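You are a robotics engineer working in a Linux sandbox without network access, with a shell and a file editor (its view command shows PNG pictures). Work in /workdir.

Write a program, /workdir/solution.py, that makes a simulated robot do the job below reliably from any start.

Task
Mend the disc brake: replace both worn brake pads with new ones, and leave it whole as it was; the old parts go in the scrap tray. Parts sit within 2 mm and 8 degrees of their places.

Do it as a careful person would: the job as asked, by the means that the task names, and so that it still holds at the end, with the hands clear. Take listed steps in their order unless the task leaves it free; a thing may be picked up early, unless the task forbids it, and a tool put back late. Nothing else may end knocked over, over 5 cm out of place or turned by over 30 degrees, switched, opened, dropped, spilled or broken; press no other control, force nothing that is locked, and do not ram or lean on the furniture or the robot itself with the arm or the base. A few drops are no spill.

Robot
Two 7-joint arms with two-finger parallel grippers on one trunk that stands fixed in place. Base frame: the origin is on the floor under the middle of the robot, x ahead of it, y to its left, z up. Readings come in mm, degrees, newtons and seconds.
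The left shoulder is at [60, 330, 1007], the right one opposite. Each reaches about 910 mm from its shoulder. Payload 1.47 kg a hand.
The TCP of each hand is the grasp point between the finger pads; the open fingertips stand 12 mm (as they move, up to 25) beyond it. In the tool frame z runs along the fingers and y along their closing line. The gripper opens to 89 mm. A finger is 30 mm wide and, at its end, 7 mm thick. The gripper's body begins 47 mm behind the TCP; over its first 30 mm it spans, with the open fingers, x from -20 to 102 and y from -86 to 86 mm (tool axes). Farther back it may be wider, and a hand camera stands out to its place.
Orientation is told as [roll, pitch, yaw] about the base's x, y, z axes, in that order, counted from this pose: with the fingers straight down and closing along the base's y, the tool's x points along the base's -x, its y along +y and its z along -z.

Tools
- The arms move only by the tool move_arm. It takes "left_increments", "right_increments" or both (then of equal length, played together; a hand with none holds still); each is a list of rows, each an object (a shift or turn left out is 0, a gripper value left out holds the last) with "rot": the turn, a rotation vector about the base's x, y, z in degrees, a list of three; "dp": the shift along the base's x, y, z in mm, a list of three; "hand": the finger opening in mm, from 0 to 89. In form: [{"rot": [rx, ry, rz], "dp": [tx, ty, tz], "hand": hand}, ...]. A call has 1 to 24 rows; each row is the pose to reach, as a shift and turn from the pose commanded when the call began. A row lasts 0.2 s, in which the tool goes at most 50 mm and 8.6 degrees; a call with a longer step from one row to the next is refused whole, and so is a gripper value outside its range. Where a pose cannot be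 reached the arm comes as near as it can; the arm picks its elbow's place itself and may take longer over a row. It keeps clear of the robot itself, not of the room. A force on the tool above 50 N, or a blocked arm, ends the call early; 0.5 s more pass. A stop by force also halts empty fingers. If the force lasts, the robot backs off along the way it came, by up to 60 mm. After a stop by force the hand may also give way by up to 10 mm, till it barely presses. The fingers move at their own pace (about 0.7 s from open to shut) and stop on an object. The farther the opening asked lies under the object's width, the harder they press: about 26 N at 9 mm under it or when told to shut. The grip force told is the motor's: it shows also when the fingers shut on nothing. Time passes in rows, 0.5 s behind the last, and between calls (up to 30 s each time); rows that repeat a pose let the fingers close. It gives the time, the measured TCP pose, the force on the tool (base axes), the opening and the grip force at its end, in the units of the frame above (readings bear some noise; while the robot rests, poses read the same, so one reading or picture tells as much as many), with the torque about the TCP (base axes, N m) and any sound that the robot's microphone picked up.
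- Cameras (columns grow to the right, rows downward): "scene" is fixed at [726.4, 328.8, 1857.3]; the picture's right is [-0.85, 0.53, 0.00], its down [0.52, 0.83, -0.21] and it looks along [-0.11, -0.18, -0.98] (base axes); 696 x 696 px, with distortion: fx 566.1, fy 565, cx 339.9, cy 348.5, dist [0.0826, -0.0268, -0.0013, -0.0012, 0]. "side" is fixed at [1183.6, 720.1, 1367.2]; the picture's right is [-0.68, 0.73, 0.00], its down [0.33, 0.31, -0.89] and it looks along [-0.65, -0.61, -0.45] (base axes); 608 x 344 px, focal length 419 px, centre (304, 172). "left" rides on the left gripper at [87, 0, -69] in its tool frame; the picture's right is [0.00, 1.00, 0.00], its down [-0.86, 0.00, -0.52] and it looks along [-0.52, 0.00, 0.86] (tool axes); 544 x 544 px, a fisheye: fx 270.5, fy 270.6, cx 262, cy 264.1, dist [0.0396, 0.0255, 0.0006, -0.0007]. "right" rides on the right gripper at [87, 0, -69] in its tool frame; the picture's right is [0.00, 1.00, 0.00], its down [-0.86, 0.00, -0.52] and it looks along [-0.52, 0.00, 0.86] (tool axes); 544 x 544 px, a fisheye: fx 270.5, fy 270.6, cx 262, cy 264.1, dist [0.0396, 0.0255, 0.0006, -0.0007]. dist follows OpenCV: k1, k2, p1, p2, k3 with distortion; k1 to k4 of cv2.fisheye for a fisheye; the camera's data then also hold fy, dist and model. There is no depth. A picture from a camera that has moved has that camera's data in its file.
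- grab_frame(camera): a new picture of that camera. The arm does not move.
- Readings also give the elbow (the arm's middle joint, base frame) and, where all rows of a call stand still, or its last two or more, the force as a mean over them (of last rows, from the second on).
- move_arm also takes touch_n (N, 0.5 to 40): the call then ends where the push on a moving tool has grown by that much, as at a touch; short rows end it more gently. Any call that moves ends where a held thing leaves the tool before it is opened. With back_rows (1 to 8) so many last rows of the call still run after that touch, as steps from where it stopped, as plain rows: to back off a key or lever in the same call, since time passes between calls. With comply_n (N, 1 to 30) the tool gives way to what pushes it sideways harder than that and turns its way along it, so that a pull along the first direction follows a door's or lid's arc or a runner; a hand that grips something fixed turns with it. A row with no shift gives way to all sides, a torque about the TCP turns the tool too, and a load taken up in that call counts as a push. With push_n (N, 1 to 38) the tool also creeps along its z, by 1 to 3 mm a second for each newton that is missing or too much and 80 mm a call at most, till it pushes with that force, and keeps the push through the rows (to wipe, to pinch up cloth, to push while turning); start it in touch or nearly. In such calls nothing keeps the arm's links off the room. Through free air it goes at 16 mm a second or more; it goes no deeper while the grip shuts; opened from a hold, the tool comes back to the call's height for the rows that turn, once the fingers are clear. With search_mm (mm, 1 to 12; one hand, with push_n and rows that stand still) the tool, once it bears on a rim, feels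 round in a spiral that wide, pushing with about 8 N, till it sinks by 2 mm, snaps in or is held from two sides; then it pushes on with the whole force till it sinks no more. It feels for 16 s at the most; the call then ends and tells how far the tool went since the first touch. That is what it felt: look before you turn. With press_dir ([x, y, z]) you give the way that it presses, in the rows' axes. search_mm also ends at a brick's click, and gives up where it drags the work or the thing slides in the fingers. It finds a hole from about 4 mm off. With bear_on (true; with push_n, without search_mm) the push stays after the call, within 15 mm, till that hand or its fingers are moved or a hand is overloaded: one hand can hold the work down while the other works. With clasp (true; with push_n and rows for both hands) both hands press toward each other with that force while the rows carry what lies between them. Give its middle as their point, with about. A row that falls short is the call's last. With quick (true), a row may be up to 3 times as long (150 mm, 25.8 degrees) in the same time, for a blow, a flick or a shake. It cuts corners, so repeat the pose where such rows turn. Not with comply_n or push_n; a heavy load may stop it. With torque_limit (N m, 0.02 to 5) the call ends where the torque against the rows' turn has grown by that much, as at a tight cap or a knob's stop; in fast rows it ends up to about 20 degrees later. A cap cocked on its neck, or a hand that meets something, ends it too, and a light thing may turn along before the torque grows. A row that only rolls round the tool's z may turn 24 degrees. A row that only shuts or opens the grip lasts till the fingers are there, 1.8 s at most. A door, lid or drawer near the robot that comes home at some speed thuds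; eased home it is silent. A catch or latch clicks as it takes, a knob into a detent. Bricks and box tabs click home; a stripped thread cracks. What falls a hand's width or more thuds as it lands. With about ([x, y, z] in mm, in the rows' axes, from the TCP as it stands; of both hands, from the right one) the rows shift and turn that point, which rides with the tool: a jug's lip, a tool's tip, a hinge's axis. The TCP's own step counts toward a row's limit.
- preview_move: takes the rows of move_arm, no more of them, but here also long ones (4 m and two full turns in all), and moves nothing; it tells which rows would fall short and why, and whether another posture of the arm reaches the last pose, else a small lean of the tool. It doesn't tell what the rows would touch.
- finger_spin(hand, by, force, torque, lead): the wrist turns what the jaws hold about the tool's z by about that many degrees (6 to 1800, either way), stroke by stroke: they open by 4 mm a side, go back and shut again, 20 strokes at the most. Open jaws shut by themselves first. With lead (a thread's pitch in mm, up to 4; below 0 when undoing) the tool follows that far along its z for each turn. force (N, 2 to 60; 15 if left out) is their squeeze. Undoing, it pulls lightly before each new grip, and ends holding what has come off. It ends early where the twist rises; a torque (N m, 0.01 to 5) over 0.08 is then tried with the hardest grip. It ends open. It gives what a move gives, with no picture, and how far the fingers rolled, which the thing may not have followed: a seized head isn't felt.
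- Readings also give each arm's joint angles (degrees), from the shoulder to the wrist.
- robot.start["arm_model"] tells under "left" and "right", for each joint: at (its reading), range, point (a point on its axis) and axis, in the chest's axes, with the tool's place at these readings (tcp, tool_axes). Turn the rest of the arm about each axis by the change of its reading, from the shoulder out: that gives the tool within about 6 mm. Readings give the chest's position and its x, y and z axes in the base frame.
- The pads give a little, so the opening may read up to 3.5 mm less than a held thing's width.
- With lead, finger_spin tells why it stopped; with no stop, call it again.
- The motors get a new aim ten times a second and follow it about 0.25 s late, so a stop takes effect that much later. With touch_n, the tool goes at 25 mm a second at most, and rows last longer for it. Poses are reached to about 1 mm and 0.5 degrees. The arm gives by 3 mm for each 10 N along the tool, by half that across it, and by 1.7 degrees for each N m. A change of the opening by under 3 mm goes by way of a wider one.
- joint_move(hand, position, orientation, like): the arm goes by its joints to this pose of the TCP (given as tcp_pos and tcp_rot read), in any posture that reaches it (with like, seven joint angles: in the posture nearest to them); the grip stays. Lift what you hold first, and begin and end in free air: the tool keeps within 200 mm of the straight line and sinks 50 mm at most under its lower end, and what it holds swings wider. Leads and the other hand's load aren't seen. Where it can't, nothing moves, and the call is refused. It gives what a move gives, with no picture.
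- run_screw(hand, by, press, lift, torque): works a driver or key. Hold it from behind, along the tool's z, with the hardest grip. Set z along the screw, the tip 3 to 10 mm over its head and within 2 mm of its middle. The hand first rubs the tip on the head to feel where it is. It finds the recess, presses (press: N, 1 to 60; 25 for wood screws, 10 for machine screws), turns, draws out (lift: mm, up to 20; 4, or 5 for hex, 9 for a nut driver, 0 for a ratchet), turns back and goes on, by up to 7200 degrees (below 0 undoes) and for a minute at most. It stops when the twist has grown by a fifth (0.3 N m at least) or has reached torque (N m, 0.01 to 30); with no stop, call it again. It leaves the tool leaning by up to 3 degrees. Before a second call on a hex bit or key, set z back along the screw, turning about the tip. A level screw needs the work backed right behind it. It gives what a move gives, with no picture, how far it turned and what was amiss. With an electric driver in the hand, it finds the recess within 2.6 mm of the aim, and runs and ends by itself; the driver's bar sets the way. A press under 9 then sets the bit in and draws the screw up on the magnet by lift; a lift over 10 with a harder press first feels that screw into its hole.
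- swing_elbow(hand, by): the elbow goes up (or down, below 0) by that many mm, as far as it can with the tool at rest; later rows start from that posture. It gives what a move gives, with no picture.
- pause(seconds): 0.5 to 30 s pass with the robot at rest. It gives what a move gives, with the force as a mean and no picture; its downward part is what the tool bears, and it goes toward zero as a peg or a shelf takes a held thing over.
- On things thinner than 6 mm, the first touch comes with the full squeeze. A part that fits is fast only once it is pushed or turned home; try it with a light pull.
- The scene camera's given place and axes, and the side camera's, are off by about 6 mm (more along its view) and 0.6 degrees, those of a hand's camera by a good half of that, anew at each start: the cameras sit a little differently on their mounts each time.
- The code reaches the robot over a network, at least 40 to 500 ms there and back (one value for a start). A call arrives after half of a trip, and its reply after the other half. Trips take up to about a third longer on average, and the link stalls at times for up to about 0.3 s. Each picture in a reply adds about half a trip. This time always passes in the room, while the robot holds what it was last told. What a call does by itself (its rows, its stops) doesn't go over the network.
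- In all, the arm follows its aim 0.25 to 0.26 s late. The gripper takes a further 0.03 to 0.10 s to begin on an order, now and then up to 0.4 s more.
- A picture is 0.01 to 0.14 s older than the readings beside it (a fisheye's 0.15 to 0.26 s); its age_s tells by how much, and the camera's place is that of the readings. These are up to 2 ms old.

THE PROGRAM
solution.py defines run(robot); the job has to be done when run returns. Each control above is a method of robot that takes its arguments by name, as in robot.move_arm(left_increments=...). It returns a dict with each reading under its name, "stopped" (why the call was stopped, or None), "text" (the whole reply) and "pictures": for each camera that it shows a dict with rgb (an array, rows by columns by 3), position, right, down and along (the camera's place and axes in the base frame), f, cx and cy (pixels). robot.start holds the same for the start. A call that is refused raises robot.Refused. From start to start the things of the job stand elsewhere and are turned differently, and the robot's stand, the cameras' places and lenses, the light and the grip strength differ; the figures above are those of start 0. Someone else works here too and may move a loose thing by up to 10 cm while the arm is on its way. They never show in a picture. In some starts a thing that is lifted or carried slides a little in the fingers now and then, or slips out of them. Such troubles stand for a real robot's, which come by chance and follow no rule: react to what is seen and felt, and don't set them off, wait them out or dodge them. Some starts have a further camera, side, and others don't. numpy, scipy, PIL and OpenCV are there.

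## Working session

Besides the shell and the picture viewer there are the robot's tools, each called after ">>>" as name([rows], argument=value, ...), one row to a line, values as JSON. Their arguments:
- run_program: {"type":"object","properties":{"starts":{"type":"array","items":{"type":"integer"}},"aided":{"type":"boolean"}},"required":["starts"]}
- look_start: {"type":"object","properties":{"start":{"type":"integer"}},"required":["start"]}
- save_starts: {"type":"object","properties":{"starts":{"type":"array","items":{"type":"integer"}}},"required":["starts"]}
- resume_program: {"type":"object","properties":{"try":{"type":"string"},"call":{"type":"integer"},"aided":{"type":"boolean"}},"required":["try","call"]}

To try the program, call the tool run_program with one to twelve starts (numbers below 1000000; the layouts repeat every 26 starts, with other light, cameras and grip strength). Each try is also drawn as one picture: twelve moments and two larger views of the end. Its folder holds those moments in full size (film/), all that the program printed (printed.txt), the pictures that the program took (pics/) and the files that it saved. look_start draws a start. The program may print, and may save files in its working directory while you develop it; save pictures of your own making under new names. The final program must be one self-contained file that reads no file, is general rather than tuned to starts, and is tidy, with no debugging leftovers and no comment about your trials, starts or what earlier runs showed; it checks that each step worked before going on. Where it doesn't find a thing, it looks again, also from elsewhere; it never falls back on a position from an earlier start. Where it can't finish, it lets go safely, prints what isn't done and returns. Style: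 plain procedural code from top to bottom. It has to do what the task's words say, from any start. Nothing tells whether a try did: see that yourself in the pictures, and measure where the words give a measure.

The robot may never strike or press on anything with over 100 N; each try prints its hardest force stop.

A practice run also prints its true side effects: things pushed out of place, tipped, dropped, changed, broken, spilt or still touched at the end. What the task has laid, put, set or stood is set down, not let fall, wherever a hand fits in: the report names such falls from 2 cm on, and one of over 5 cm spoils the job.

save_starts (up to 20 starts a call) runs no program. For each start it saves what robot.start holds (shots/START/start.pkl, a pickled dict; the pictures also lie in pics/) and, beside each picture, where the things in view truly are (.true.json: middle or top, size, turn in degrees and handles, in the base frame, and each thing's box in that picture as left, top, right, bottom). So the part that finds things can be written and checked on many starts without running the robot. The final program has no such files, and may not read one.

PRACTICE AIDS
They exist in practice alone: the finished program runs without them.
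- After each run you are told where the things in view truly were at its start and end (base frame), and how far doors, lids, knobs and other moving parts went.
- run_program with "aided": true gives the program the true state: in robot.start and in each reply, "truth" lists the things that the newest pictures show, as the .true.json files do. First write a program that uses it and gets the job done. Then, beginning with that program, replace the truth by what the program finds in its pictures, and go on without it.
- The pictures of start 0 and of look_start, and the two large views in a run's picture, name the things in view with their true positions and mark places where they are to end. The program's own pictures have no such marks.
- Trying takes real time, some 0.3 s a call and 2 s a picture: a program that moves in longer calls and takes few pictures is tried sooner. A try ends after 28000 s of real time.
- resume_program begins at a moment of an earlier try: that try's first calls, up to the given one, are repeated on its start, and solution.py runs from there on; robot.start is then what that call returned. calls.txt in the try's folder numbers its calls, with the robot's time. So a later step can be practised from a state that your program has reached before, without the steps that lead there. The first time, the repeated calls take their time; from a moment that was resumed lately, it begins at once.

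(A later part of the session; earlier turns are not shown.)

```bash
cd /workdir; cat src/a_*.py src/b_*.py src/c_*.py
```

```text
"""Mend the disc brake: pin and spacer out, worn pads to the scrap tray, new pads, spacer and pin in.

Lengths are mm, angles degrees, forces newtons. A pose is a 4x4 matrix. A box is a pose whose last
row holds its half sizes; every solid is a stack of boxes.
"""
import itertools

import cv2
import numpy as np
from scipy.ndimage import gaussian_filter
from scipy.optimize import least_squares
from scipy.sparse.csgraph import dijkstra
from scipy.spatial.transform import Rotation

X, Y, Z = np.eye(3)
HANDS = ("left", "right")
world = {}


class Trouble(Exception):
    """A step did not work."""


def attempt(action, *arguments):
    """Do something that may fail, and tell if it does. True if it worked."""
    try:
        action(*arguments)
    except Exception as trouble:
        print("Setback:", trouble)
        return False
    return True


# ---------------------------------------------------------------- poses and boxes

def shift(x, y=0.0, z=0.0):
    poses = np.tile(np.eye(4), np.broadcast(x, y, z).shape + (1, 1))
    poses[..., 0, 3], poses[..., 1, 3], poses[..., 2, 3] = x, y, z
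    return poses


def turn(axis, degrees=1.0):
    vectors = np.radians(np.asarray(degrees, float))[..., None] * np.asarray(axis, float)
    poses = np.tile(np.eye(4), (vectors.size // 3, 1, 1))
    poses[:, :3, :3] = Rotation.from_rotvec(vectors.reshape(-1, 3)).as_matrix()
    return poses.reshape(vectors.shape[:-1] + (4, 4))


def nudge(values):
    """Pose from three shifts and a rotation vector."""
    values = np.asarray(values, float)
    return shift(values[..., 0], values[..., 1], values[..., 2]) @ turn(values[..., 3:6])


def inverse(poses):
    return np.linalg.inv(poses)


def carry(pose, points):
    return np.asarray(points, float) @ np.swapaxes(pose[..., :3, :3], -1, -2) + (
        pose[:3, 3] if pose.ndim == 2 else pose[..., None, :3, 3])


def difference(first, second):
    """Shift and rotation vector, in base axes, that lead from the first pose to the second."""
    rotation = second[..., :3, :3] @ np.swapaxes(first[..., :3, :3], -1, -2)
    vector = Rotation.from_matrix(rotation.reshape(-1, 3, 3)).as_rotvec(degrees=True)
    return second[..., :3, 3] - first[..., :3, 3], vector.reshape(rotation.shape[:-1])


def length(vectors):
    return np.linalg.norm(vectors, axis=-1)


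def unit(vectors):
    return vectors / (length(vectors)[..., None] + 1e-12)


def combinations(*choices):
    """One array for each list of choices, running through all their combinations."""
    return np.array(list(itertools.product(*choices)), float).T


def solid(*spans):
    """Boxes from rows of (x0, x1, y0, y1, z0, z1)."""
    spans = np.array(spans, float).reshape(-1, 3, 2)
    boxes = shift(*spans.mean(2).T)
    boxes[:, 3, :3] = np.abs(spans[..., 1] - spans[..., 0]) / 2
    return boxes


def placed(poses, boxes):
    moved = np.empty(np.broadcast_shapes(poses[..., None, :, :].shape, boxes.shape))
    moved[..., :3, :] = poses[..., None, :3, :3] @ boxes[..., :3, :]
    moved[..., :3, 3] += poses[..., None, :3, 3]
    moved[..., 3, :] = boxes[..., 3, :]
    return moved


def grown(boxes, margin):
    boxes = boxes.copy()
    boxes[..., 3, :3] += margin
    return boxes


def join(*solids):
    return np.concatenate([np.empty((0, 4, 4)), *solids])


def clearance(moving, fixed, enough=30.0):
    """Least gap between each of the moving solids and the fixed one, by separating axes."""
    gaps = np.full(len(moving), float(enough))
    local = np.einsum("nkc,mca->nkma", moving[..., :3, 3], fixed[:, :3, :3], optimize=True)
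    local -= np.einsum("mc,mca->ma", fixed[:, :3, 3], fixed[:, :3, :3])
    apart = length(np.maximum(np.abs(local) - fixed[:, 3, :3], 0))
    n, k, m = np.nonzero(apart < length(moving[..., 3, :3])[..., None] + enough)
    t, ha, hb = local[n, k, m], fixed[m, 3, :3], moving[n, k, 3, :3]
    R = np.swapaxes(fixed[m, :3, :3], 1, 2) @ moving[n, k, :3, :3]
    A = np.abs(R)
    best = (np.abs(t) - ha - (A * hb[:, None]).sum(2)).max(1)
    best = np.maximum(best, (np.abs((t[..., None] * R).sum(1)) - hb - (A * ha[..., None]).sum(1)).max(1))
    near = best < enough
    n, t, ha, hb, R, A, best = (a[near] for a in (n, t, ha, hb, R, A, best))
    one, two = [1, 2, 0], [2, 0, 1]
    across = (np.abs(t[:, two, None] * R[:, one] - t[:, one, None] * R[:, two])
              - ha[:, one, None] * A[:, two] - ha[:, two, None] * A[:, one]
              - hb[:, None, one] * A[:, :, two] - hb[:, None, two] * A[:, :, one])
    across = np.where(A < 0.999, across / np.sqrt(np.maximum(1 - R * R, 1e-6)), -np.inf)
    np.minimum.at(gaps, n, np.maximum(best, across.max((1, 2), initial=-np.inf)))
    return gaps


def trace(origins, directions, boxes):
    """Where each ray enters and leaves each box, in lengths of its direction."""
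    enter, leave = -np.inf, np.inf
    for k in range(3):
        axis, half = boxes[:, :3, k], boxes[:, 3, k]
        start = origins @ axis.T - (boxes[:, :3, 3] * axis).sum(1)
        rate = 1 / (directions @ axis.T + 1e-9)
        middle, spread = -start * rate, half * np.abs(rate)
        enter, leave = np.maximum(enter, middle - spread), np.minimum(leave, middle + spread)
    return enter, leave


def hidden(points, eye, boxes):
    enter, leave = trace(points, eye - points, grown(boxes, -0.15))
    return ((enter < leave) & (leave > 0) & (enter < 1)).any(-1)


# ---------------------------------------------------------------- what the things look like
# The brake's x is the way the pin goes in.

def rod(start, end, radius):
    return join(*placed(turn(X, [0, 45, 90, 135]), solid((start, end, -radius, radius, -0.41 * radius, 0.41 * radius))))


def spots(spacing, *spans):
    """Points spread evenly through the spans."""
    points = []
    for span in np.array(spans, float).reshape(-1, 3, 2):
        counts = np.maximum(np.round((span[:, 1] - span[:, 0]) / spacing), 1)
        points.append(combinations(*[low + (np.arange(n) + 0.5) / n * (high - low) for (low, high), n in zip(span, counts)]).T)
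    return np.concatenate(points)


def pattern(*patches):
    """Points and their colours from pairs of a colour and its points."""
    return (np.concatenate([points for _, points in patches]),
            np.concatenate([np.tile(np.log(np.array(colour) + 8.0), (len(points), 1)) for colour, points in patches]))


def around(x, y, width):
    return [(-x - width, x + width, y, y + width, 0, 0), (-x - width, x + width, -y - width, -y, 0, 0),
            (x, x + width, -y, y, 0, 0), (-x - width, -x, -y, y, 0, 0)]


BENCH_HEIGHT = 820.0
TALLEST, CLUTTER = 275.0, 32.0
WOOD, GREY, RED, NAVY = (190, 155, 110), (100, 100, 105), (210, 50, 45), (55, 75, 115)
YELLOW, GREEN, PAPER, WHITE = (195, 150, 30), (35, 85, 30), (195, 180, 160), (235, 230, 225)

STAND = join(*placed(shift(0.0, np.array([-40, 40])) @ turn(Y, -90), rod(8, 70, 8.5)), solid((-35, 35, -65, 65, 0, 8)))
CALIPER = solid((6.5, 20.5, -27.5, 27.5, 63, 88), (-20.5, -6.5, -27.5, 27.5, 63, 88), (-9, 9, 17.5, 50, 63, 88),
                (-9, 9, -50, -17.5, 63, 88), (6.5, 18, -5.7, 5.7, 88, 101), (-18, -6.5, -5.7, 5.7, 88, 101))
BRAKE = join(STAND, CALIPER)
RACK = solid((-154, 24, -44, 44, 0, 8),
             (-90, -86, -19.5, 19.5, 8, 19), (-81.2, -77.2, -19.5, 19.5, 8, 23.2),
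             (-46, -42, -19.5, 19.5, 8, 19), (-37.2, -33.2, -19.5, 19.5, 8, 23.2),
             (-1, 3, -17.6, 17.6, 8, 27), (6.6, 10.6, -17.6, 17.6, 8, 27),
             (-142, -136.3, -11.7, 11.7, 8, 16.4), (-142, -136.3, 6.3, 11.7, 15, 18.2), (-142, -136.3, -11.7, -6.3, 15, 18.2),
             (-120, -114.3, -11.7, 11.7, 8, 19.8), (-120, -114.3, 2.4, 8, 19, 22.4), (-120, -114.3, -8, -2.4, 19, 22.4))
RACK_BESIDE_BRAKE = shift(0.0, -125.0)
BOLTS = {"brake": combinations((-27, 27), (-57, 57), [8.3]).T, "rack": combinations((-147, 17), (-37, 37), [8.3]).T}
TRAY = solid((-55, 55, -40, 40, 0, 4), (-55, 55, 37, 40, 0, 30), (-55, 55, -40, -37, 0, 30),
             (52, 55, -40, 40, 0, 30), (-55, -52, -40, 40, 0, 30))
TRAY_LOOKS = solid((-55, 55, -37, 37, 0, 30), (-52, 52, -40, 40, 0, 30))
BOARD = shift(0.0, 0.0, 3.0) @ turn(X, -30)
LEAFLET = join(placed(BOARD, solid((-218, 218, -8, 14, 0, 312))), solid((-215, 215, -5, 198, 0, 5), (-160, 160, 110, 198, 0, 190)))
BOTTLE = placed(turn(Y, -90), join(rod(0, 165, 44), rod(165, 228, 68)))
FURNITURE = {"brake": BRAKE, "rack": RACK, "tray": TRAY, "leaflet": LEAFLET, "bottle": BOTTLE}
TRUNK = solid((-130, 140, -420, 420, -400, -262), (-80, 20, -45, 45, -262, 600))

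BRAKE_PATTERN = pattern((RED, spots(6, (-6, 6, -13, 13, 126, 126))), (NAVY, spots(10, (-33, 33, -62, 62, 8, 8))),
                        (WOOD, spots(12, (-50, -38, -68, 80, 0, 0), (38, 50, -68, 80, 0, 0), (-38, 38, 68, 80, 0, 0))))
RACK_PATTERN = pattern((GREY, spots(10, *around(75, 30, 10)) + [-65, -125, 8]), (WOOD, spots(10, *around(93, 48, 10)) + [-65, -125, 0]))
TRAY_PATTERN = pattern((YELLOW, spots(10, (-52, 52, -37, 37, 4, 4), *np.array(around(50, 35, 4)) + [0, 0, 0, 0, 28, 28])),
                       (WOOD, spots(10, *around(60, 45, 12))))
BOTTLE_PATTERN = pattern((GREEN, spots(8, (-14, 14, -14, 14, 84, 124), (-8, 8, -8, 8, 124, 150))), (YELLOW, spots(5, (-7, 7, -7, 7, 166, 176))),
                         (WHITE, spots(6, (-9, 9, -9, 9, 198, 220))), (PAPER, spots(16, *around(45, 45, 16)) + [0, 0, 110]))
DRAWINGS = [(-190, -78, 160, 200), (-168, -100, 200, 250), (-52, 52, 20, 55), (-32, 32, 55, 122), (72, 195, 30, 97),
            (-35, 35, 150, 175), (-20, 20, 175, 232), (100, 168, 148, 172), (113, 155, 172, 232),
            (-175, -95, 20, 48), (-160, -108, 48, 100)]
SHEET = spots(16, (-208, 208, 0, 0, 0, 296))
INK = np.array([(SHEET[:, 0] > a) & (SHEET[:, 0] < b) & (SHEET[:, 2] > c) & (SHEET[:, 2] < d) for a, b, c, d in DRAWINGS])
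LEAFLET_PATTERN = pattern(((35, 42, 58), carry(BOARD, SHEET[INK[:5].any(0)])), ((105, 105, 108), carry(BOARD, SHEET[INK[5:].any(0)])),
                          (PAPER, carry(BOARD, SHEET[~INK.any(0)])))


def pad(colour, thickness, clear):
    plate, head, lining = (0, 1.6, -17, 17, 0, 33), (0, 11.5, -17, 17, 32, 42), (-thickness, 1, -14.5, 14.5, 1.5, 17.5)
    fins = [(0, 11.5, y - 1, y + 1, 32, 42) for y in np.linspace(-16, 16, 8)]
    grips = join(solid(head), placed(turn(X, 90), solid(*[(2.5, 11.5, 32, 42, y - 6, y + 6) for y in (0, -10, 10)])),
                 placed(turn(Z, -90), solid((-11, 11, 0, 11.5, 32, 42))), solid((0, 1.6, -17, 17, 18, 30), (-1, 1.6, -17, 17, 4, 16)),
                 placed(turn(X, 90), solid((-1, 1.6, 0, 42, -8, 8))))
    return dict(kind="pad", colour=colour, coloured=2, grain=2.5, clear=clear, grips=grips, lead=(0, 0, 0), rests=(-95, 72),
                boxes=solid(plate, head, lining), looks=grown(solid(plate, lining, (0, 2.4, -17, 17, 32, 42), *fins), -0.15))


# For each part: the first few of its boxes have its colour, which is sampled by the grain; looks is the shape whose edges
# are fitted, and clear the score of a good fit; grips are the blocks that the fingers may take across their y, the best
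# first; lead is the point that goes in first, and rests are the leans about y at which the part lies still.
PARTS = {"first new pad": pad("blue", 2.4, 0.65), "second new pad": pad("blue", 2.4, 0.65),
         "first worn pad": pad("brown", 1.0, 0.5), "second worn pad": pad("brown", 1.0, 0.5),
         "spacer": dict(kind="spacer", colour="red", coloured=2, grain=2.0, clear=0.6, lead=(0, 0, 0), rests=(-82, 82),
                        boxes=solid((-1.4, 1.4, -13.6, 13.6, 0, 39), (-7, 7, -14, 14, 38, 52)),
                        looks=solid((-1.4, 1.4, -13.6, 13.6, 0.6, 39), *[(-x, x, -y, y, 37.8, 51.7) for x, y in ((6.6, 11.5), (4.6, 13.6))]),
                        grips=join(solid((-6, 6, -14, 14, 39, 51)), placed(turn(Z, 90), solid((-11, 11, -7, 7, 39, 51))))),
         "pin": dict(kind="pin", colour="yellow", coloured=4, grain=1.5, clear=0.5, lead=(33, 0, 0), rests=(6,),
                     boxes=join(rod(-11.6, 0, 5.2), solid((0, 35, -1.9, 1.9, -1.9, 1.9))),
                     looks=join(rod(-11.3, 0, 5.25), rod(-1, 35, 1.05)), grips=solid((-12, 0, -5.5, 5.5, -2.4, 2.4)))}
NEW_PADS, WORN_PADS = list(PARTS)[:2], list(PARTS)[2:4]

# For each fixture and kind of part: the seated poses, the way out of them, the steps in which to feel for the opening,
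# the distance from home at which the part has surely entered, and the hardest push that it may get from there on.
EITHER_WAY = turn(Z, [0, 180])
SEATS = {("brake", "pad"): (EITHER_WAY @ shift(4.2, 0, 70), 45 * Z, (0.6 * X, 0.8 * Y), 16, 12),
         ("brake", "spacer"): (EITHER_WAY @ shift(0, 0, 74), 42 * Z, (0.6 * X, 0.8 * Y), 15, 12),
         ("brake", "pin"): (shift([-17.5], 0, 95), -40 * X, (0.6 * Z, 0.7 * Y), 30, 22),
         ("rack", "pad"): (join(*[shift(x, 0, 8.3) @ EITHER_WAY @ shift(0.4) for x in (-83.6, -39.6)]), 20 * Z, (0.6 * X, 0 * Y), 8, 8),
         ("rack", "spacer"): (shift(4.8, 0, 8.1) @ EITHER_WAY, 24 * Z, (0.6 * X, 0 * Y), 15, 8),
         ("rack", "pin"): (shift([-133], 0, 22.1), 10 * Z, (0.7 * Y, 0 * X), 0, 0)}

# ---------------------------------------------------------------- the arms

def tip_length(opening):
    """How far the fingertips stand beyond the TCP."""
    return np.sqrt(55.0 ** 2 - (opening / 2 - 9) ** 2) - 29.7


def gripper(opening, widest=0.0):
    """The hand in the tool frame, fingers first, with the room that they sweep when they open to widest."""
    tip, inner, outer = tip_length(opening), opening / 2, max(opening, widest) / 2
    finger = [(12.5, 7, tip - 11, tip), (15, 7, tip - 11, tip - 2.5), (15, 13, tip - 40, tip - 11), (15, 15, -47, tip - 40)]
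    knuckle = placed(shift(0, outer + 22, tip - 65.5) @ turn(X, -38), solid((-7, 7, -24, 24, -16, 16)))
    return join(solid(*[(-x, x, side * inner, side * (outer + y), z0, z1) for x, y, z0, z1 in finger for side in (-1, 1)]),
                *placed(EITHER_WAY, knuckle),
                solid((-20, 27, -52, 52, -62, -46), (-29, 32, -53, 53, -90, -62), (-38, 38, -52, 52, -160, -90),
                      (-48, 48, -48, 48, -300, -150), (-58, -28, -20, 20, -120, -79),
                      (70, 111, -22, 22, -97, -60), (34, 85, -16, 16, -125, -85)))


def link(start, end, across, half_width, half_depth, overhang):
    along = unit(end - start)
    across = unit(across - along * (across @ along))
    box = shift(*(start + end) / 2)
    box[:3, :3] = np.stack([along, across, np.cross(along, across)], 1)
    box[3, :3] = length(end - start) / 2 + overhang, half_width, half_depth
    return box


def build_arm(model, chest):
    points, axes = carry(chest, model["point"]), unit(np.array(model["axis"]) @ chest[:3, :3].T)
    twists = np.zeros((7, 4, 4))
    twists[:, :3, :3] = np.cross(np.eye(3), axes[:, None])
    twists[:, :3, 3] = np.cross(points, axes)
    tool = shift(*model["tcp"])
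    tool[:3, :3] = Rotation.from_matrix(np.array(model["tool_axes"]).T).as_matrix()
    tool = chest @ tool
    shoulder, elbow, wrist = points[[1, 3, 5]]
    forearm, bend = axes[4] * ((wrist - elbow) @ axes[4]), wrist + 27 * np.sign(shoulder[1]) * axes[5]
    links = np.array([link(shoulder, elbow, axes[3], 105, 70, 50), link(wrist - forearm, wrist - forearm / 2, axes[3], 85, 60, 50),
                      link(bend - forearm / 2, bend, axes[5], 78, 48, 22), link(bend, bend + forearm / 99, axes[5], 78, 24, 44)])
    limits = np.array(model["range"]) + [10, -10]
    limits[3] = 37, 160
    return dict(at=np.array(model["at"]), limits=limits, points=points, axes=axes,
                twists=twists, tool=tool, links=links, mount=np.zeros(6), holds=None)


def link_frames(hand, joints):
    arm = world[hand]
    angles = np.radians(joints - arm["at"])[..., None, None]
    frames = np.eye(4) + np.sin(angles) * arm["twists"] + (1 - np.cos(angles)) * (arm["twists"] @ arm["twists"])
    for i in range(1, 7):
        frames[:, i] = frames[:, i - 1] @ frames[:, i]
    return frames


def tool_at(hand, joints):
    return link_frames(hand, joints)[:, 6] @ world[hand]["tool"]


def arm_boxes(hand, joints):
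    frames = link_frames(hand, joints)[:, [2, 3, 4, 4]]
    return placed(frames, world[hand]["links"][:, None])[:, :, 0]


def solve(hand, targets, joints, steps, level_elbow=0):
    """Joint angles for the targets, by least change from those given, and whether each is reached within limits.

    During the first level_elbow steps the elbow is drawn up over the line from shoulder to wrist.
    """
    arm, joints = world[hand], np.array(joints, float)
    for step in range(steps + 1):
        frames = link_frames(hand, joints)
        tools = frames[:, 6] @ arm["tool"]
        offset, twist = difference(tools, targets)
        error = np.hstack([offset, 200 * np.radians(twist)])
        if step == steps:
            break
        axes = (frames[..., :3, :3] @ arm["axes"][..., None])[..., 0]
        points = (frames[..., :3, :3] @ arm["points"][..., None])[..., 0] + frames[..., :3, 3]
        rates = np.concatenate([np.cross(axes, tools[:, None, :3, 3] - points), 200 * axes], 2)
        wish = -np.radians(joints) * np.eye(7)[2] * (step < level_elbow)
        error -= (wish[..., None] * rates).sum(1)
        gram = np.swapaxes(rates, 1, 2) @ rates + 60 * np.eye(6)
        change = np.degrees(wish + (rates @ np.linalg.solve(gram, error[..., None]))[..., 0])
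        joints += change * np.minimum(1, 25 / (np.abs(change).max(1, keepdims=True) + 1e-9))
        if step < level_elbow:
            joints[:, 6] = (joints[:, 6] + 180) % 360 - 180
    return joints, (length(error) < 0.5) & (limit_margin(hand, joints) > 0)


def limit_margin(hand, joints):
    low, high = world[hand]["limits"].T
    return np.minimum(joints - low, high - joints).min(1)


def postures(hand, targets):
    """The elbow-up posture for each tool pose, and whether there is one."""
    arm = world[hand]
    to_wrist = carry(targets, [[0, 0, -247]])[:, 0] - arm["points"][0]
    joints = np.tile([0.0, 10, 0, 90, 0, 70, 0], (len(targets), 1))
    joints[:, 0] = np.degrees(np.arctan2(to_wrist[:, 1], to_wrist[:, 0])) * np.sign(arm["axes"][0, 2])
    frames = link_frames(hand, joints)[:, 6]
    joints[:, 6] = (difference(frames @ arm["tool"], targets)[1] * (frames[:, :3, :3] @ arm["axes"][6])).sum(1)
    joints, reached = solve(hand, targets, joints, 16, level_elbow=12)
    return joints, reached & (np.abs(joints[:, 2]) < 45) & (np.abs(joints[:, 4]) < 130)


def arm_clearance(hand, joints, load, fixed, enough=30.0):
    """Least gap between the fixed solid and the arm with the load, which is given in the tool frame."""
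    return clearance(np.concatenate([arm_boxes(hand, joints), placed(tool_at(hand, joints), load)], 1), fixed, enough)
```

```bash
cd /workdir; cat src/d_*.py src/e_*.py
```

```text
# ---------------------------------------------------------------- moving

DOWNWARD = np.diag([-1.0, 1.0, -1.0, 1.0])
FREE_AIR = 10.0


def tool_pose(hand):
    pose = shift(*world["readings"][hand + "_tcp_pos"])
    pose[:3, :3] = Rotation.from_euler("xyz", world["readings"][hand + "_tcp_rot"], degrees=True).as_matrix()
    return pose @ DOWNWARD


def opening_of(hand):
    return world["readings"][hand + "_gripper_width"]


def joints_of(hand):
    return np.array(world["readings"][hand + "_joint angles"], float)


def whole_arm(hand):
    return join(arm_boxes(hand, joints_of(hand)[None])[0], placed(tool_pose(hand), gripper(opening_of(hand))))


def part_boxes(name):
    return PARTS[name]["boxes"]


def holder_of(name):
    return next((hand for hand in HANDS if world[hand]["holds"] == name), None)


def surroundings(without=()):
    """Everything that is known to be on the bench, and the bench itself."""
    things = [placed(world[name], boxes) for name, boxes in FURNITURE.items()
              if world.get(name) is not None and name not in without]
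    things += [placed(pose, part_boxes(name)) for name, pose in world["parts"].items()
               if name not in without and not holder_of(name)]
    return join(solid((-2000, 2000, -2000, 2000, 0, world["bench"])), *things)


def no_go(without=()):
    """What a travelling arm keeps clear of: the known things, the trunk, and the layer in which unknown things may lie."""
    layer = solid((200, 2000, -2000, 2000, 0, world["bench"] + (CLUTTER if world["surveyed"] else TALLEST)))
    return join(surroundings(without), placed(world["chest"], TRUNK), layer)


def other_hand(hand):
    return HANDS[1 - HANDS.index(hand)]


def obstacles(hand):
    return join(no_go(), grown(whole_arm(other_hand(hand)), 25))


def load_of(hand):
    """The hand and what it holds, in the tool frame."""
    name = world[hand]["holds"]
    return join(gripper(opening_of(hand)), placed(inverse(world[hand]["grasp"]["tool"]), part_boxes(name)) if name else join())


def slide(hand, target, step=25.0, opening=None, rest=2, **options):
    """Move the tool straight to the target, step mm a row, and rest there. True if nothing stopped it."""
    while True:
        start = world[hand]["aim"]
        offset, twist = difference(start, target)
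        count = int(max(1, np.ceil(length(offset) / step), np.ceil(length(twist) / 5)))
        shares = (np.minimum(np.arange(1, count + rest + 1), count) / count)[:24]
        rows = [{"dp": (share * offset).tolist(), "rot": (share * twist).tolist()} for share in shares]
        if opening is not None:
            rows = [dict(row, hand=float(opening)) for row in rows]
        world["readings"] = world["robot"].move_arm(**{hand + "_increments": rows}, **options)
        stopped, share = world["readings"]["stopped"], shares[-1]
        if stopped:
            share = np.clip(difference(start, tool_pose(hand))[0] @ offset / (offset @ offset + 1e-9), 0, share)
        world[hand]["aim"] = shift(*start[:3, 3] + share * offset) @ turn(share * twist) @ shift(*-start[:3, 3]) @ start
        if stopped and "row's line" not in stopped:
            world[hand]["aim"] = tool_pose(hand)
        if stopped or share == 1:
            return not stopped


def set_opening(hand, opening):
    slide(hand, world[hand]["aim"], opening=opening, rest=1)


def hop_is_free(hand, start, end, load, fixed, margin, bow):
    joints = np.linspace(start, end, int(np.abs(end - start) @ [0.9, 0.9, 0.5, 0.7, 0.4, 0.4, 0.2]) + 3)
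    path = tool_at(hand, joints)[:, :3, 3]
    if length(path - np.linspace(path[0], path[-1], len(path))).max() > bow or path[:, 2].min() < min(path[[0, -1], 2]) - 30:
        return False
    return all(arm_clearance(hand, some, load, fixed, margin + 1).min() >= margin for some in (joints[::5], joints))


def route(hand, goal, bow=120):
    """Postures that lead to the goal posture through free air, low and within bow of straight lines; or None.

    A load is kept over the bench round the fixtures, as far as it can be.
    """
    start, load, fixed = joints_of(hand), load_of(hand), obstacles(hand)
    margin = min(FREE_AIR, arm_clearance(hand, np.array([start, goal]), load, fixed).min() - 1.5)
    share, rise, inward, sideways = combinations((0, 0.33, 0.67, 1), (0, 25, 55, 100, 160, 230, 300), (0, 90), (0, -90, 90))
    seeds = start + share[:, None] * (goal - start)
    tools = tool_at(hand, seeds)
    outward = unit((tools[:, :3, 3] - world[hand]["points"][0]) * [1, 1, 0])
    offsets = rise[:, None] * Z - inward[:, None] * outward + sideways[:, None] * np.cross(Z, outward)
    vias, reached = solve(hand, shift(*offsets.T) @ tools, seeds, 10)
    nodes = np.vstack([start, goal, vias[reached & (arm_clearance(hand, vias, load, fixed) > FREE_AIR + 3)]])
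    places = tool_at(hand, nodes)[:, :3, 3]
    costs = length(places[:, None] - places) + np.abs(nodes[:, None] - nodes).max(2) / 2 + 60
    if world[hand]["holds"]:
        costs += 3 * length(np.maximum([-140, -160] - carry(inverse(world["brake"]), places)[:, :2], 0))
    free = set()
    for _ in range(1500):
        before = dijkstra(costs, indices=1, return_predecessors=True)[1]
        if before[0] < 0:
            break
        path = [0]
        while path[-1] != 1:
            path.append(before[path[-1]])
        for a, b in zip(path, path[1:]):
            if (a, b) not in free and not hop_is_free(hand, nodes[a], nodes[b], load, fixed, margin, bow):
                costs[a, b] = costs[b, a] = np.inf
                break
            free.add((a, b))
        else:
            return nodes[path[1:]]
    return None


def hop(hand, joints, aim=None, halvings=3):
    """Go straight to the posture by the joints; a long or refused move is made in halves."""
    start, aim = joints_of(hand), tool_at(hand, joints[None])[0] if aim is None else aim
    angles = Rotation.from_matrix((aim @ DOWNWARD)[:3, :3]).as_euler("xyz", degrees=True)
    if np.abs(joints - start).max() < 160:
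        try:
            reply = world["readings"] = world["robot"].joint_move(hand=hand, position=aim[:3, 3].tolist(),
                                                                  orientation=angles.tolist(), like=joints.tolist())
            world[hand]["aim"] = tool_pose(hand) if reply["stopped"] else aim
            if reply["stopped"]:
                raise Trouble("the %s arm was stopped on its way: %s" % (hand, reply["stopped"]))
            return
        except world["robot"].Refused as refusal:
            if halvings <= 0:
                raise Trouble("the %s arm refused a move: %s" % (hand, refusal))
    hop(hand, (start + joints) / 2, None, halvings - 1)
    hop(hand, joints, aim, halvings - 1)


def travel(hand, goal, pose=None):
    """Bring the arm to the goal posture, whose tool pose may be given more exactly."""
    path = route(hand, goal, 35) if world[hand]["holds"] else None
    path = route(hand, goal) if path is None else path
    if path is None:
        raise Trouble("there is no free way for the %s arm" % hand)
    for joints in path[:-1]:
        hop(hand, joints)
    hop(hand, goal, pose)


def stand_by(hand):
    """Bring the hand up beside its shoulder, out of the other's way."""
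    side = np.sign(world[hand]["points"][0, 1])
    pose = shift(*world[hand]["points"][0] + [230, 110 * side, 0]) @ turn(Z, 60 * side) @ DOWNWARD
    pose[2, 3] = world["bench"] + TALLEST + 100
    travel(hand, postures(hand, pose[None])[0][0])


# ---------------------------------------------------------------- pictures

def make_view(camera, picture):
    place = carry(tool_pose(camera), world[camera]["lens"]) if camera in HANDS else picture["position"]
    view = dict(picture, camera=camera, given=shift(*place))
    axes = np.stack([picture["right"], picture["down"], picture["along"]], 1)
    view["given"][:3, :3] = Rotation.from_matrix(axes).as_matrix()
    view["focal"] = np.array([picture["f"], picture.get("fy", picture["f"])])
    view["centre"] = np.array([picture["cx"], picture["cy"]])
    view["tone"] = 16 * np.sqrt(picture["rgb"].astype(np.float32))
    view["log"] = np.log(cv2.GaussianBlur(picture["rgb"].astype(np.float32), (0, 0), 0.7) + 8)
    view["robot"] = join(*[placed(tool_pose(hand), gripper(opening_of(hand))[:11]) if hand == camera else whole_arm(hand)
                           for hand in HANDS])
    rows, columns = picture["rgb"].shape[:2]
    grid = combinations(range(2, rows, 4), range(2, columns, 4)).T[:, ::-1]
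    free = ~covers(view, grid, view["robot"]) & (rays(view, grid) @ view["given"][:3, 2] > 0.42)
    view["free"] = cv2.resize(np.uint8(free).reshape(len(range(2, rows, 4)), -1), (columns, rows), interpolation=cv2.INTER_NEAREST)
    return view


def take_picture(camera):
    return make_view(camera, world["robot"].grab_frame(camera=camera)["pictures"][camera])


def eye_pose(view, mount=None):
    if view["camera"] not in HANDS:
        return view["given"]
    return view["given"] @ nudge(world[view["camera"]]["mount"] if mount is None else mount)


def fisheye_radius(view, angle):
    return angle * np.polyval([*view["dist"][::-1], 1], angle ** 2)


def distorted(view, flat):
    k1, k2, p1, p2, k3 = view.get("dist", np.zeros(5))
    square = (flat ** 2).sum(-1, keepdims=True)
    return flat * (np.polyval([k3, k2, k1, 1], square) + 2 * (flat @ [p2, p1])[..., None]) + square * [p2, p1]


def project(view, points, mount=None):
    """Pixels of points; those outside the lens's field land far off the picture."""
    local = carry(inverse(eye_pose(view, mount)), points)
    radius = length(local[..., :2])[..., None] + 1e-9
    angle = np.arctan2(radius, local[..., 2:])
    if view.get("model") == "fisheye":
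        flat = local[..., :2] / radius * fisheye_radius(view, angle)
    else:
        flat = np.where(angle < 1.05, distorted(view, local[..., :2] / radius * np.tan(np.minimum(angle, 1.05))), 99.0)
    return flat * view["focal"] + view["centre"]


def rays(view, pixels):
    flat = (np.asarray(pixels, float) - view["centre"]) / view["focal"]
    if view.get("model") == "fisheye":
        table = np.linspace(0, 1.5, 1500)
        angle = np.interp(length(flat), fisheye_radius(view, table), table)[:, None]
        local = np.hstack([unit(flat) * np.sin(angle), np.cos(angle)])
    else:
        straight = flat
        for _ in range(6):
            straight = straight + flat - distorted(view, straight)
        local = unit(np.hstack([straight, np.ones((len(flat), 1))]))
    return local @ eye_pose(view)[:3, :3].T


def on_level(view, pixels, height):
    """Where the pixels' rays meet a level plane."""
    eye, directions = eye_pose(view)[:3, 3], rays(view, pixels)
    return eye + directions * (height - eye[2]) / np.minimum(directions[:, 2:], -1e-3)


def inside(view, pixels, border=4):
    return ((pixels > border) & (pixels < np.array(view["rgb"].shape[1::-1]) - 1 - border)).all(-1)


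def sample(image, pixels, how=cv2.INTER_LINEAR):
    count = pixels.size // 2
    table = np.resize(pixels.astype(np.float32), (count // 256 + 1, 256, 2)) if count else np.zeros((1, 1, 2), np.float32)
    values = cv2.remap(image, table, None, how, borderMode=cv2.BORDER_REPLICATE)
    return values.reshape((-1,) + image.shape[2:])[:count].reshape(pixels.shape[:-1] + image.shape[2:])


def box_points(boxes, index, where):
    chosen = boxes[index]
    return (chosen[:, :3, :3] @ (where * chosen[:, 3, :3])[..., None])[..., 0] + chosen[:, :3, 3]


def outer_edges(boxes):
    """Spots along the solid's outer edges: their box, their place in it (-1 to 1) and the edge's axis."""
    index, where, axes = [], [], []
    for k, axis, corner in itertools.product(range(len(boxes)), range(3), itertools.product((-1, 1), repeat=2)):
        count = int(np.clip(boxes[k, 3, axis] * 1.3, 1, 14))
        for along in ((np.arange(count) + 0.5) / count - 0.5) * 1.6:
            index.append(k)
            where.append(np.insert(np.array(corner, float), axis, along))
            axes.append(axis)
    index, where, axes = np.array(index), np.array(where), np.array(axes)
    outer = np.ones(len(index), bool)
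    for side in (1, 2):
        step = 0.3 * np.eye(3)[(axes + side) % 3] - 0.2 * np.eye(3)[(axes - side) % 3]
        beside = box_points(boxes, index, where * (1 + step / boxes[index, 3, :3]))
        local = np.einsum("nmc,mca->nma", beside[:, None] - boxes[:, :3, 3], boxes[:, :3, :3])
        outer &= ~(np.abs(local) < boxes[:, 3, :3]).all(2).any(1)
    return index[outer], where[outer], axes[outer]


def covers(view, pixels, boxes):
    enter, leave = trace(eye_pose(view)[:3, 3], rays(view, pixels), boxes)
    return ((enter < leave) & (leave > 0)).any(1)


def outline(view, boxes, points, directions, others):
    """Which of the edge spots lie in sight on the solid's outline, with their pixels and normals."""
    pixels = project(view, points)
    normals = unit(project(view, points + 0.2 * directions) - pixels)[:, ::-1] * [-1, 1]
    shown = inside(view, pixels) & ~hidden(points, eye_pose(view)[:3, 3], join(boxes, others, view["robot"]))
    shown &= covers(view, pixels + 0.3 * normals, boxes) != covers(view, pixels - 0.3 * normals, boxes)
    return np.nonzero(shown)[0], pixels[shown], normals[shown]


def find_edges(view, pixels, normals, reach):
    """The picture's edge within reach of each pixel along its normal, and whether there is one."""
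    tangents = normals[:, ::-1] * [-1, 1]
    offsets = np.arange(-reach - 1, reach + 1.01, 0.25)
    lines = pixels[:, None] + normals[:, None] * offsets[:, None]
    profile = sum(sample(view["tone"], lines + side * tangents[:, None], cv2.INTER_CUBIC) for side in (-1, 0, 1)) / 3
    slope, offsets = length(profile[:, 4:] - profile[:, :-4]), offsets[2:-2]
    best = (slope * np.exp(-0.5 * (offsets / reach) ** 2)).argmax(1)
    peak = slope[np.arange(len(best)), best]
    weights = np.maximum(slope - 0.6 * peak[:, None], 0) * (np.abs(offsets - offsets[best, None]) < 1.3)
    offset = (weights @ offsets) / (weights.sum(1) + 1e-9)
    return pixels + normals * offset[:, None], (peak > 7) & (best > 0) & (best < len(offsets) - 1)


def fit_edges(views, model, values, stiffness, others, reaches=(4, 3, 2, 1.5, 1.5)):
    """Adjust values, each drawn to zero by its stiffness, till the edges of the boxes model(values) lie on those in the pictures.

    Returns the values and the share of the edges in view that were met.
    """
    index, where, axes = outer_edges(model(values))
    for reach in reaches:
        boxes, errors, rates, in_view = model(values), [], [], 0
        points = box_points(boxes, index, where)
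        varied = np.array([box_points(model(values + step), index, where) for step in 0.1 * np.eye(len(values))])
        for view in views:
            shown, pixels, normals = outline(view, boxes, points, boxes[index, :3, axes], others)
            edges, found = find_edges(view, pixels, normals, reach)
            errors.append(((pixels - edges) * normals).sum(1)[found])
            rates.append(((project(view, varied[:, shown]) - pixels) * normals).sum(2)[:, found] / 0.1)
            in_view += len(shown)
        errors, rates, change = np.concatenate(errors), np.hstack(rates), np.zeros(len(values))
        for _ in range(10):
            weighted = rates / (1 + (4 * (errors + change @ rates) / reach) ** 2)
            change = -np.linalg.solve(weighted @ rates.T + np.diag(stiffness), weighted @ errors + stiffness * values)
        values = values + change
    return values, (np.abs(errors + change @ rates) < 0.6).sum() / max(in_view, 40)
```

```bash
cd /workdir; cat src/f_*.py src/g_*.py
```

```text
# ---------------------------------------------------------------- finding the fixtures

def tints(logs):
    """Redness, blueness and, with less weight, brightness of log colours."""
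    return logs @ np.array([[1, 0, 0], [-1, -1, 0.4], [0, 1, 0]], np.float32)


def colour_map(view, colour):
    """How surely, from 0 to 1, each pixel has this colour."""
    red, green, blue = np.moveaxis(view["log"], 2, 0)
    lead = {"red": np.minimum(red - green - 0.62, red - blue - 0.55),
            "brown": np.min([2 * (red - green - 0.12) - 0.9 * (green - blue), 0.85 - red + green, green - blue + 0.08], 0),
            "black": 2.7 - view["log"].max(2),
            "yellow": np.minimum(green - blue - 0.62, 0.4 - np.abs(red - green - 0.15)),
            "wood": np.minimum(3 * (0.16 - np.abs(red - green - 0.2)), 2 * (0.22 - np.abs(green - blue - 0.35))),
            "green": np.minimum(green - red - 0.2, green - blue - 0.15),
            "dull blue": blue - red - 0.32,
            "blue": np.maximum(blue - red - 0.92, np.minimum(blue - red - 0.22, 3 * (blue - 5.38)))}[colour]
    return np.clip(0.5 + lead / 0.3, 0, 1)


def colour_patches(view, colour, height, smallest, largest):
    """Middles of the patches of this colour, taken to be at this height, whose size in mm² fits."""
    _, _, stats, middles = cv2.connectedComponentsWithStats(np.uint8(colour_map(view, colour) > 0.5))
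    if len(middles) < 2:
        return np.empty((0, 3))
    points = on_level(view, middles[1:], height)
    areas = stats[1:, 4] * (length(points - eye_pose(view)[:3, 3]) / view["f"]) ** 2
    return points[(areas > smallest) & (areas < largest) & (length(points[:, :2]) < 1300)]


def standing(places):
    """Poses on the bench from rows of x, y and yaw."""
    places = np.asarray(places, float)
    return shift(places[..., 0], places[..., 1], world["bench"]) @ turn(Z, places[..., 2])


def likeness(views, marks, poses, face=None):
    """How well each pose of a colour pattern agrees with the views: the correlations, summed."""
    points, expected = carry(poses, marks[0]), tints(marks[1])
    total = np.zeros(len(poses))
    for view in views:
        pixels = project(view, points)
        weights = (inside(view, pixels) * sample(view["free"], pixels))[..., None]
        count = weights.sum(1, keepdims=True) + 1e-6
        seen, meant = ((values - (values * weights).sum(1, keepdims=True) / count) * weights
                       for values in (tints(sample(view["log"], pixels)), expected))
        spread = ((seen ** 2).sum((1, 2)) + 0.02 * count.ravel()) * ((expected - expected.mean(0)) ** 2).sum()
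        score = np.maximum((seen * meant).sum((1, 2)), 0) / np.sqrt(spread)
        if face is not None:
            score *= (unit(eye_pose(view)[:3, 3] - points.mean(1)) * (poses[:, :3, :3] @ face)).sum(1) > 0.1
        total += score ** 3
    return total ** (1 / 3)


def best_place(views, patterns, places, step, face=None):
    """The place (x, y, yaw), at or near one of those given, at which the patterns fit best; and how well."""
    if not len(places):
        return None, 0.0
    moves = combinations((0, -1, 1), (0, -1, 1), (0, -1, 1)).T * step
    for keep, scale in ((8, 1), (6, 0.6), (4, 0.6), (2, 0.3), (1, 0.3), (1, 0.15), (1, 0)):
        scores = np.concatenate([np.mean([likeness(views, marks, standing(some), face) for marks in patterns], 0)
                                 for some in np.array_split(places, len(places) // 500 + 1)])
        order = np.argsort(-scores)[:keep]
        best, places = places[order[0]], np.unique((places[order, None] + scale * moves).reshape(-1, 3), axis=0)
    return best, scores.max()


def places_from_colour(views, colour, height, sizes, yaws):
    points = np.concatenate([colour_patches(view, colour, world["bench"] + height, *sizes) for view in views])
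    return np.array([(x, y, yaw) for x, y, _ in points for yaw in yaws])


def find_brake(views):
    places = places_from_colour(views, "red", 122, (60, 1500), range(-180, 180, 8))
    place, score = best_place(views, [BRAKE_PATTERN, RACK_PATTERN], places, (6, 6, 4))
    return (standing(place), score) if score > 0.6 else (None, score)


def find_tray(views):
    places = places_from_colour(views, "yellow", 18, (1500, 20000), range(0, 180, 10))
    place, score = best_place(views, [TRAY_PATTERN], places, (12, 12, 6))
    if score < 0.6:
        return None, score
    shapes = [dict(view, tone=60 * colour_map(view, "yellow")[..., None]) for view in views if view["camera"] in HANDS]
    change = fit_edges(shapes, lambda change: placed(standing(place + change), TRAY_LOOKS), np.zeros(3), np.full(3, 0.003),
                       placed(world["brake"], BRAKE), (20, 14, 8, 5, 3, 2))[0]
    return standing(place + change), score


def find_bottle(views):
    places = np.concatenate([places_from_colour(views, "green", height, (500, 15000), [0]).reshape(-1, 3) for height in (70, 110)])
    place, score = best_place(views, [BOTTLE_PATTERN], places, (15, 15, 0))
    return (standing(place), score) if score > 0.6 else (None, score)


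def find_leaflet(views):
    brake = world["brake"]
    x, y, yaw = combinations(range(-300, 301, 20), range(200, 601, 20), range(-120, -59, 8))
    places = np.c_[carry(brake, np.c_[x, y, 0 * x])[:, :2], yaw + np.degrees(np.arctan2(brake[1, 0], brake[0, 0]))]
    place, score = best_place(views, [LEAFLET_PATTERN], places, (12, 12, 4), face=-BOARD[:3, 1])
    return (standing(place), score) if score > 0.45 else (None, score)


def find_bolt(view, point, reach):
    """Pixel of the bright bolt head within reach of the point, or None."""
    steps = np.arange(-3 * (reach + 5), 3 * (reach + 5) + 1) / 3
    x, y = np.meshgrid(steps, steps)
    pixels = project(view, point + np.stack([x, y, 0 * x], -1))
    patch = sample(view["rgb"].min(2).astype(np.float32), pixels, cv2.INTER_CUBIC)
    middle = slice(3 * reach, -3 * reach)
    disc = np.clip(5 - 1.5 * np.hypot(x, y)[middle, middle], 0, 1).astype(np.float32)
    scores = cv2.matchTemplate(patch, disc, cv2.TM_CCOEFF_NORMED)
    row, column = np.unravel_index(scores.argmax(), scores.shape)
    if scores[row, column] < 0.72 or min(row, column) == 0 or max(row, column) == 6 * reach:
        return None
    fine = [(after - before) / (4 * peak - 2 * before - 2 * after)
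            for before, peak, after in (scores[row, column - 1:column + 2], scores[row - 1:row + 2, column])]
    pixel = project(view, point + np.append((np.array([column, row]) + fine) / 3 - reach, 0))
    return pixel if inside(view, pixel, 12) else None


def calibrate(hand, views):
    """Fit the camera's mount and the places of brake and rack to the eight bolts. True if they agree."""
    def fixtures(values):
        brake = world["brake"] @ shift(*values[6:9]) @ turn(Z, values[9])
        return brake, brake @ RACK_BESIDE_BRAKE @ shift(*values[10:12]) @ turn(Z, values[12])

    def bolts(values):
        return np.concatenate([carry(pose, BOLTS[name]) for name, pose in zip(BOLTS, fixtures(values))])

    values = np.append(world[hand]["mount"], np.zeros(7))
    stiffness = np.repeat([0.03, 0.3, 0.01, 0.5, 0.01, 0.6, 1.2], [3, 3, 2, 1, 1, 2, 1])
    for reach in (12, 6, 2):
        points, found = bolts(values), []
        standing_there = join(*map(placed, fixtures(values), (BRAKE, RACK)))
        for view in views:
            shown = ~hidden(points, eye_pose(view)[:3, 3], join(view["robot"], standing_there))
            found += [(view, k, find_bolt(view, points[k], reach)) for k in np.nonzero(shown)[0]]
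        found = [entry for entry in found if entry[2] is not None]

        def misses(trial):
            heads = bolts(trial)
            return np.concatenate([project(view, heads[k], trial[:6]) - pixel for view, k, pixel in found] + [stiffness * trial])

        result = least_squares(misses, values, loss="soft_l1" if reach > 6 else "cauchy", f_scale=reach / 5)
        values = result.x
        world[hand]["mount"] = values[:6]
    met = np.array([k for _, k, _ in found], int)[length(result.fun[:-13].reshape(-1, 2)) < 0.9]
    world['dbg']=(found,result.fun)
    print("CAL", len(found), len(met), np.median(np.abs(result.fun[:-13])).round(3), values.round(2))
    if min((met < 4).sum(), (met >= 4).sum()) < 8 or len(set(met)) < 6:
        return False
    world["brake"], world["rack"] = fixtures(values)
    world["bench"] = world["brake"][2, 3]
    return True


# ---------------------------------------------------------------- looking round

def angle_between(first, second):
    return np.degrees(np.arccos(np.clip((unit(first) * unit(second)).sum(-1), -1, 1)))


def look_at(hand, points, distances, earlier=(), without=()):
    """Picture the points from one of the distances, from a side unlike those of the earlier views."""
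    middle = points.mean(0)
    yaw, lean, roll, aim, distance = combinations(range(0, 360, 20), (-40, -20, 0, 20, 40), (-25, 0, 25), (5, 28), distances)
    tools = shift(*middle) @ turn(Z, yaw) @ turn(Y, lean) @ turn(X, roll) @ DOWNWARD
    tools = tools @ shift(*-(world[hand]["lens"] + distance[:, None] * (turn(Y, -aim)[:, :3, 2])).T)
    fixed, load = obstacles(hand), load_of(hand)
    tools = tools[clearance(placed(tools, load), fixed) > FREE_AIR + 6]
    joints, reached = postures(hand, tools)
    reached &= arm_clearance(hand, joints, load, fixed) > FREE_AIR + 6
    tools, joints = tools[reached], joints[reached]
    eyes = carry(tools, world[hand]["lens"][None])[:, 0]
    in_the_way = surroundings(without) if world["surveyed"] else join()
    scores = 3 - 3 * hidden(points, eyes[:, None], in_the_way).mean(1) - length(eyes - middle) / min(distances)
    scores -= np.abs(joints - joints_of(hand)).max(1) / 400 + (angle_between(eyes - middle, Z) / 60) ** 4
    scores += np.minimum(limit_margin(hand, joints), 15) / 60
    scores += np.min([np.minimum(angle_between(eyes - middle, view["given"][:3, 3] - middle), 45) / 30
                      + np.minimum(length(difference(view["tool"], tools)[1]), 80) / 100 for view in earlier] or [0], 0)
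    for choice in np.argsort(-scores)[:6]:
        if route(hand, joints[choice]) is not None:
            travel(hand, joints[choice])
            return picture_at_rest(hand)
    raise Trouble("the %s hand finds no place to look from" % hand)


def picture_at_rest(hand):
    world["readings"] = world["robot"].pause(seconds=0.5)
    return dict(take_picture(hand), tool=tool_pose(hand))


def set_brake(pose):
    world["brake"], world["rack"] = pose, pose @ RACK_BESIDE_BRAKE
    seat_old_parts()


def seat_old_parts():
    world["parts"].update(zip(WORN_PADS, world["brake"] @ SEATS["brake", "pad"][0]))
    world["parts"].update({name: world["brake"] @ SEATS["brake", name][0][0] for name in ("spacer", "pin")})


def bolt_points():
    return np.concatenate([carry(world[name], points) for name, points in BOLTS.items()])


def wake(robot):
    """Take in the robot's build and state. Returns the first views."""
    start = robot.start
    chest = shift(*start["chest position"])
    chest[:3, :3] = Rotation.from_matrix(np.array(start["chest axes"]).T).as_matrix()
    world.update(robot=robot, readings=start, chest=chest, bench=BENCH_HEIGHT, surveyed=False, parts={}, unsure=set(), hand=None)
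    for hand in HANDS:
        world[hand] = build_arm(start["arm_model"][hand], chest)
        world[hand].update(aim=tool_pose(hand), lens=carry(inverse(tool_pose(hand)), start["pictures"][hand]["position"]))
    return [make_view(camera, picture) for camera, picture in start["pictures"].items()]


def use(hand):
    """Make this the working hand; the other stands by."""
    if world["hand"] != hand:
        world["hand"] = hand
        attempt(stand_by, other_hand(hand))


FINDERS = {"tray": find_tray, "bottle": find_bottle, "leaflet": find_leaflet}


def look_round(names, views):
    """Find the named things that stand round the brake, looking from more places while one of them is missing."""
    views, looks = list(views), []
    for x, y in ((0, -60), (0, 130), (130, -60), (-110, 30), (120, 200), (60, -180), (-90, 200)):
        looks.append(look_at(world["hand"], carry(world["brake"], [[x, y, 40]]), (420, 480, 540), looks))
        if len(looks) >= 3:
            found = {name: FINDERS[name](views + looks)[0] for name in names}
            if all(pose is not None for pose in found.values()):
                break
    if found["tray"] is None:
        raise Trouble("the scrap tray is nowhere to be seen")
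    world.update(found)
    return looks
```

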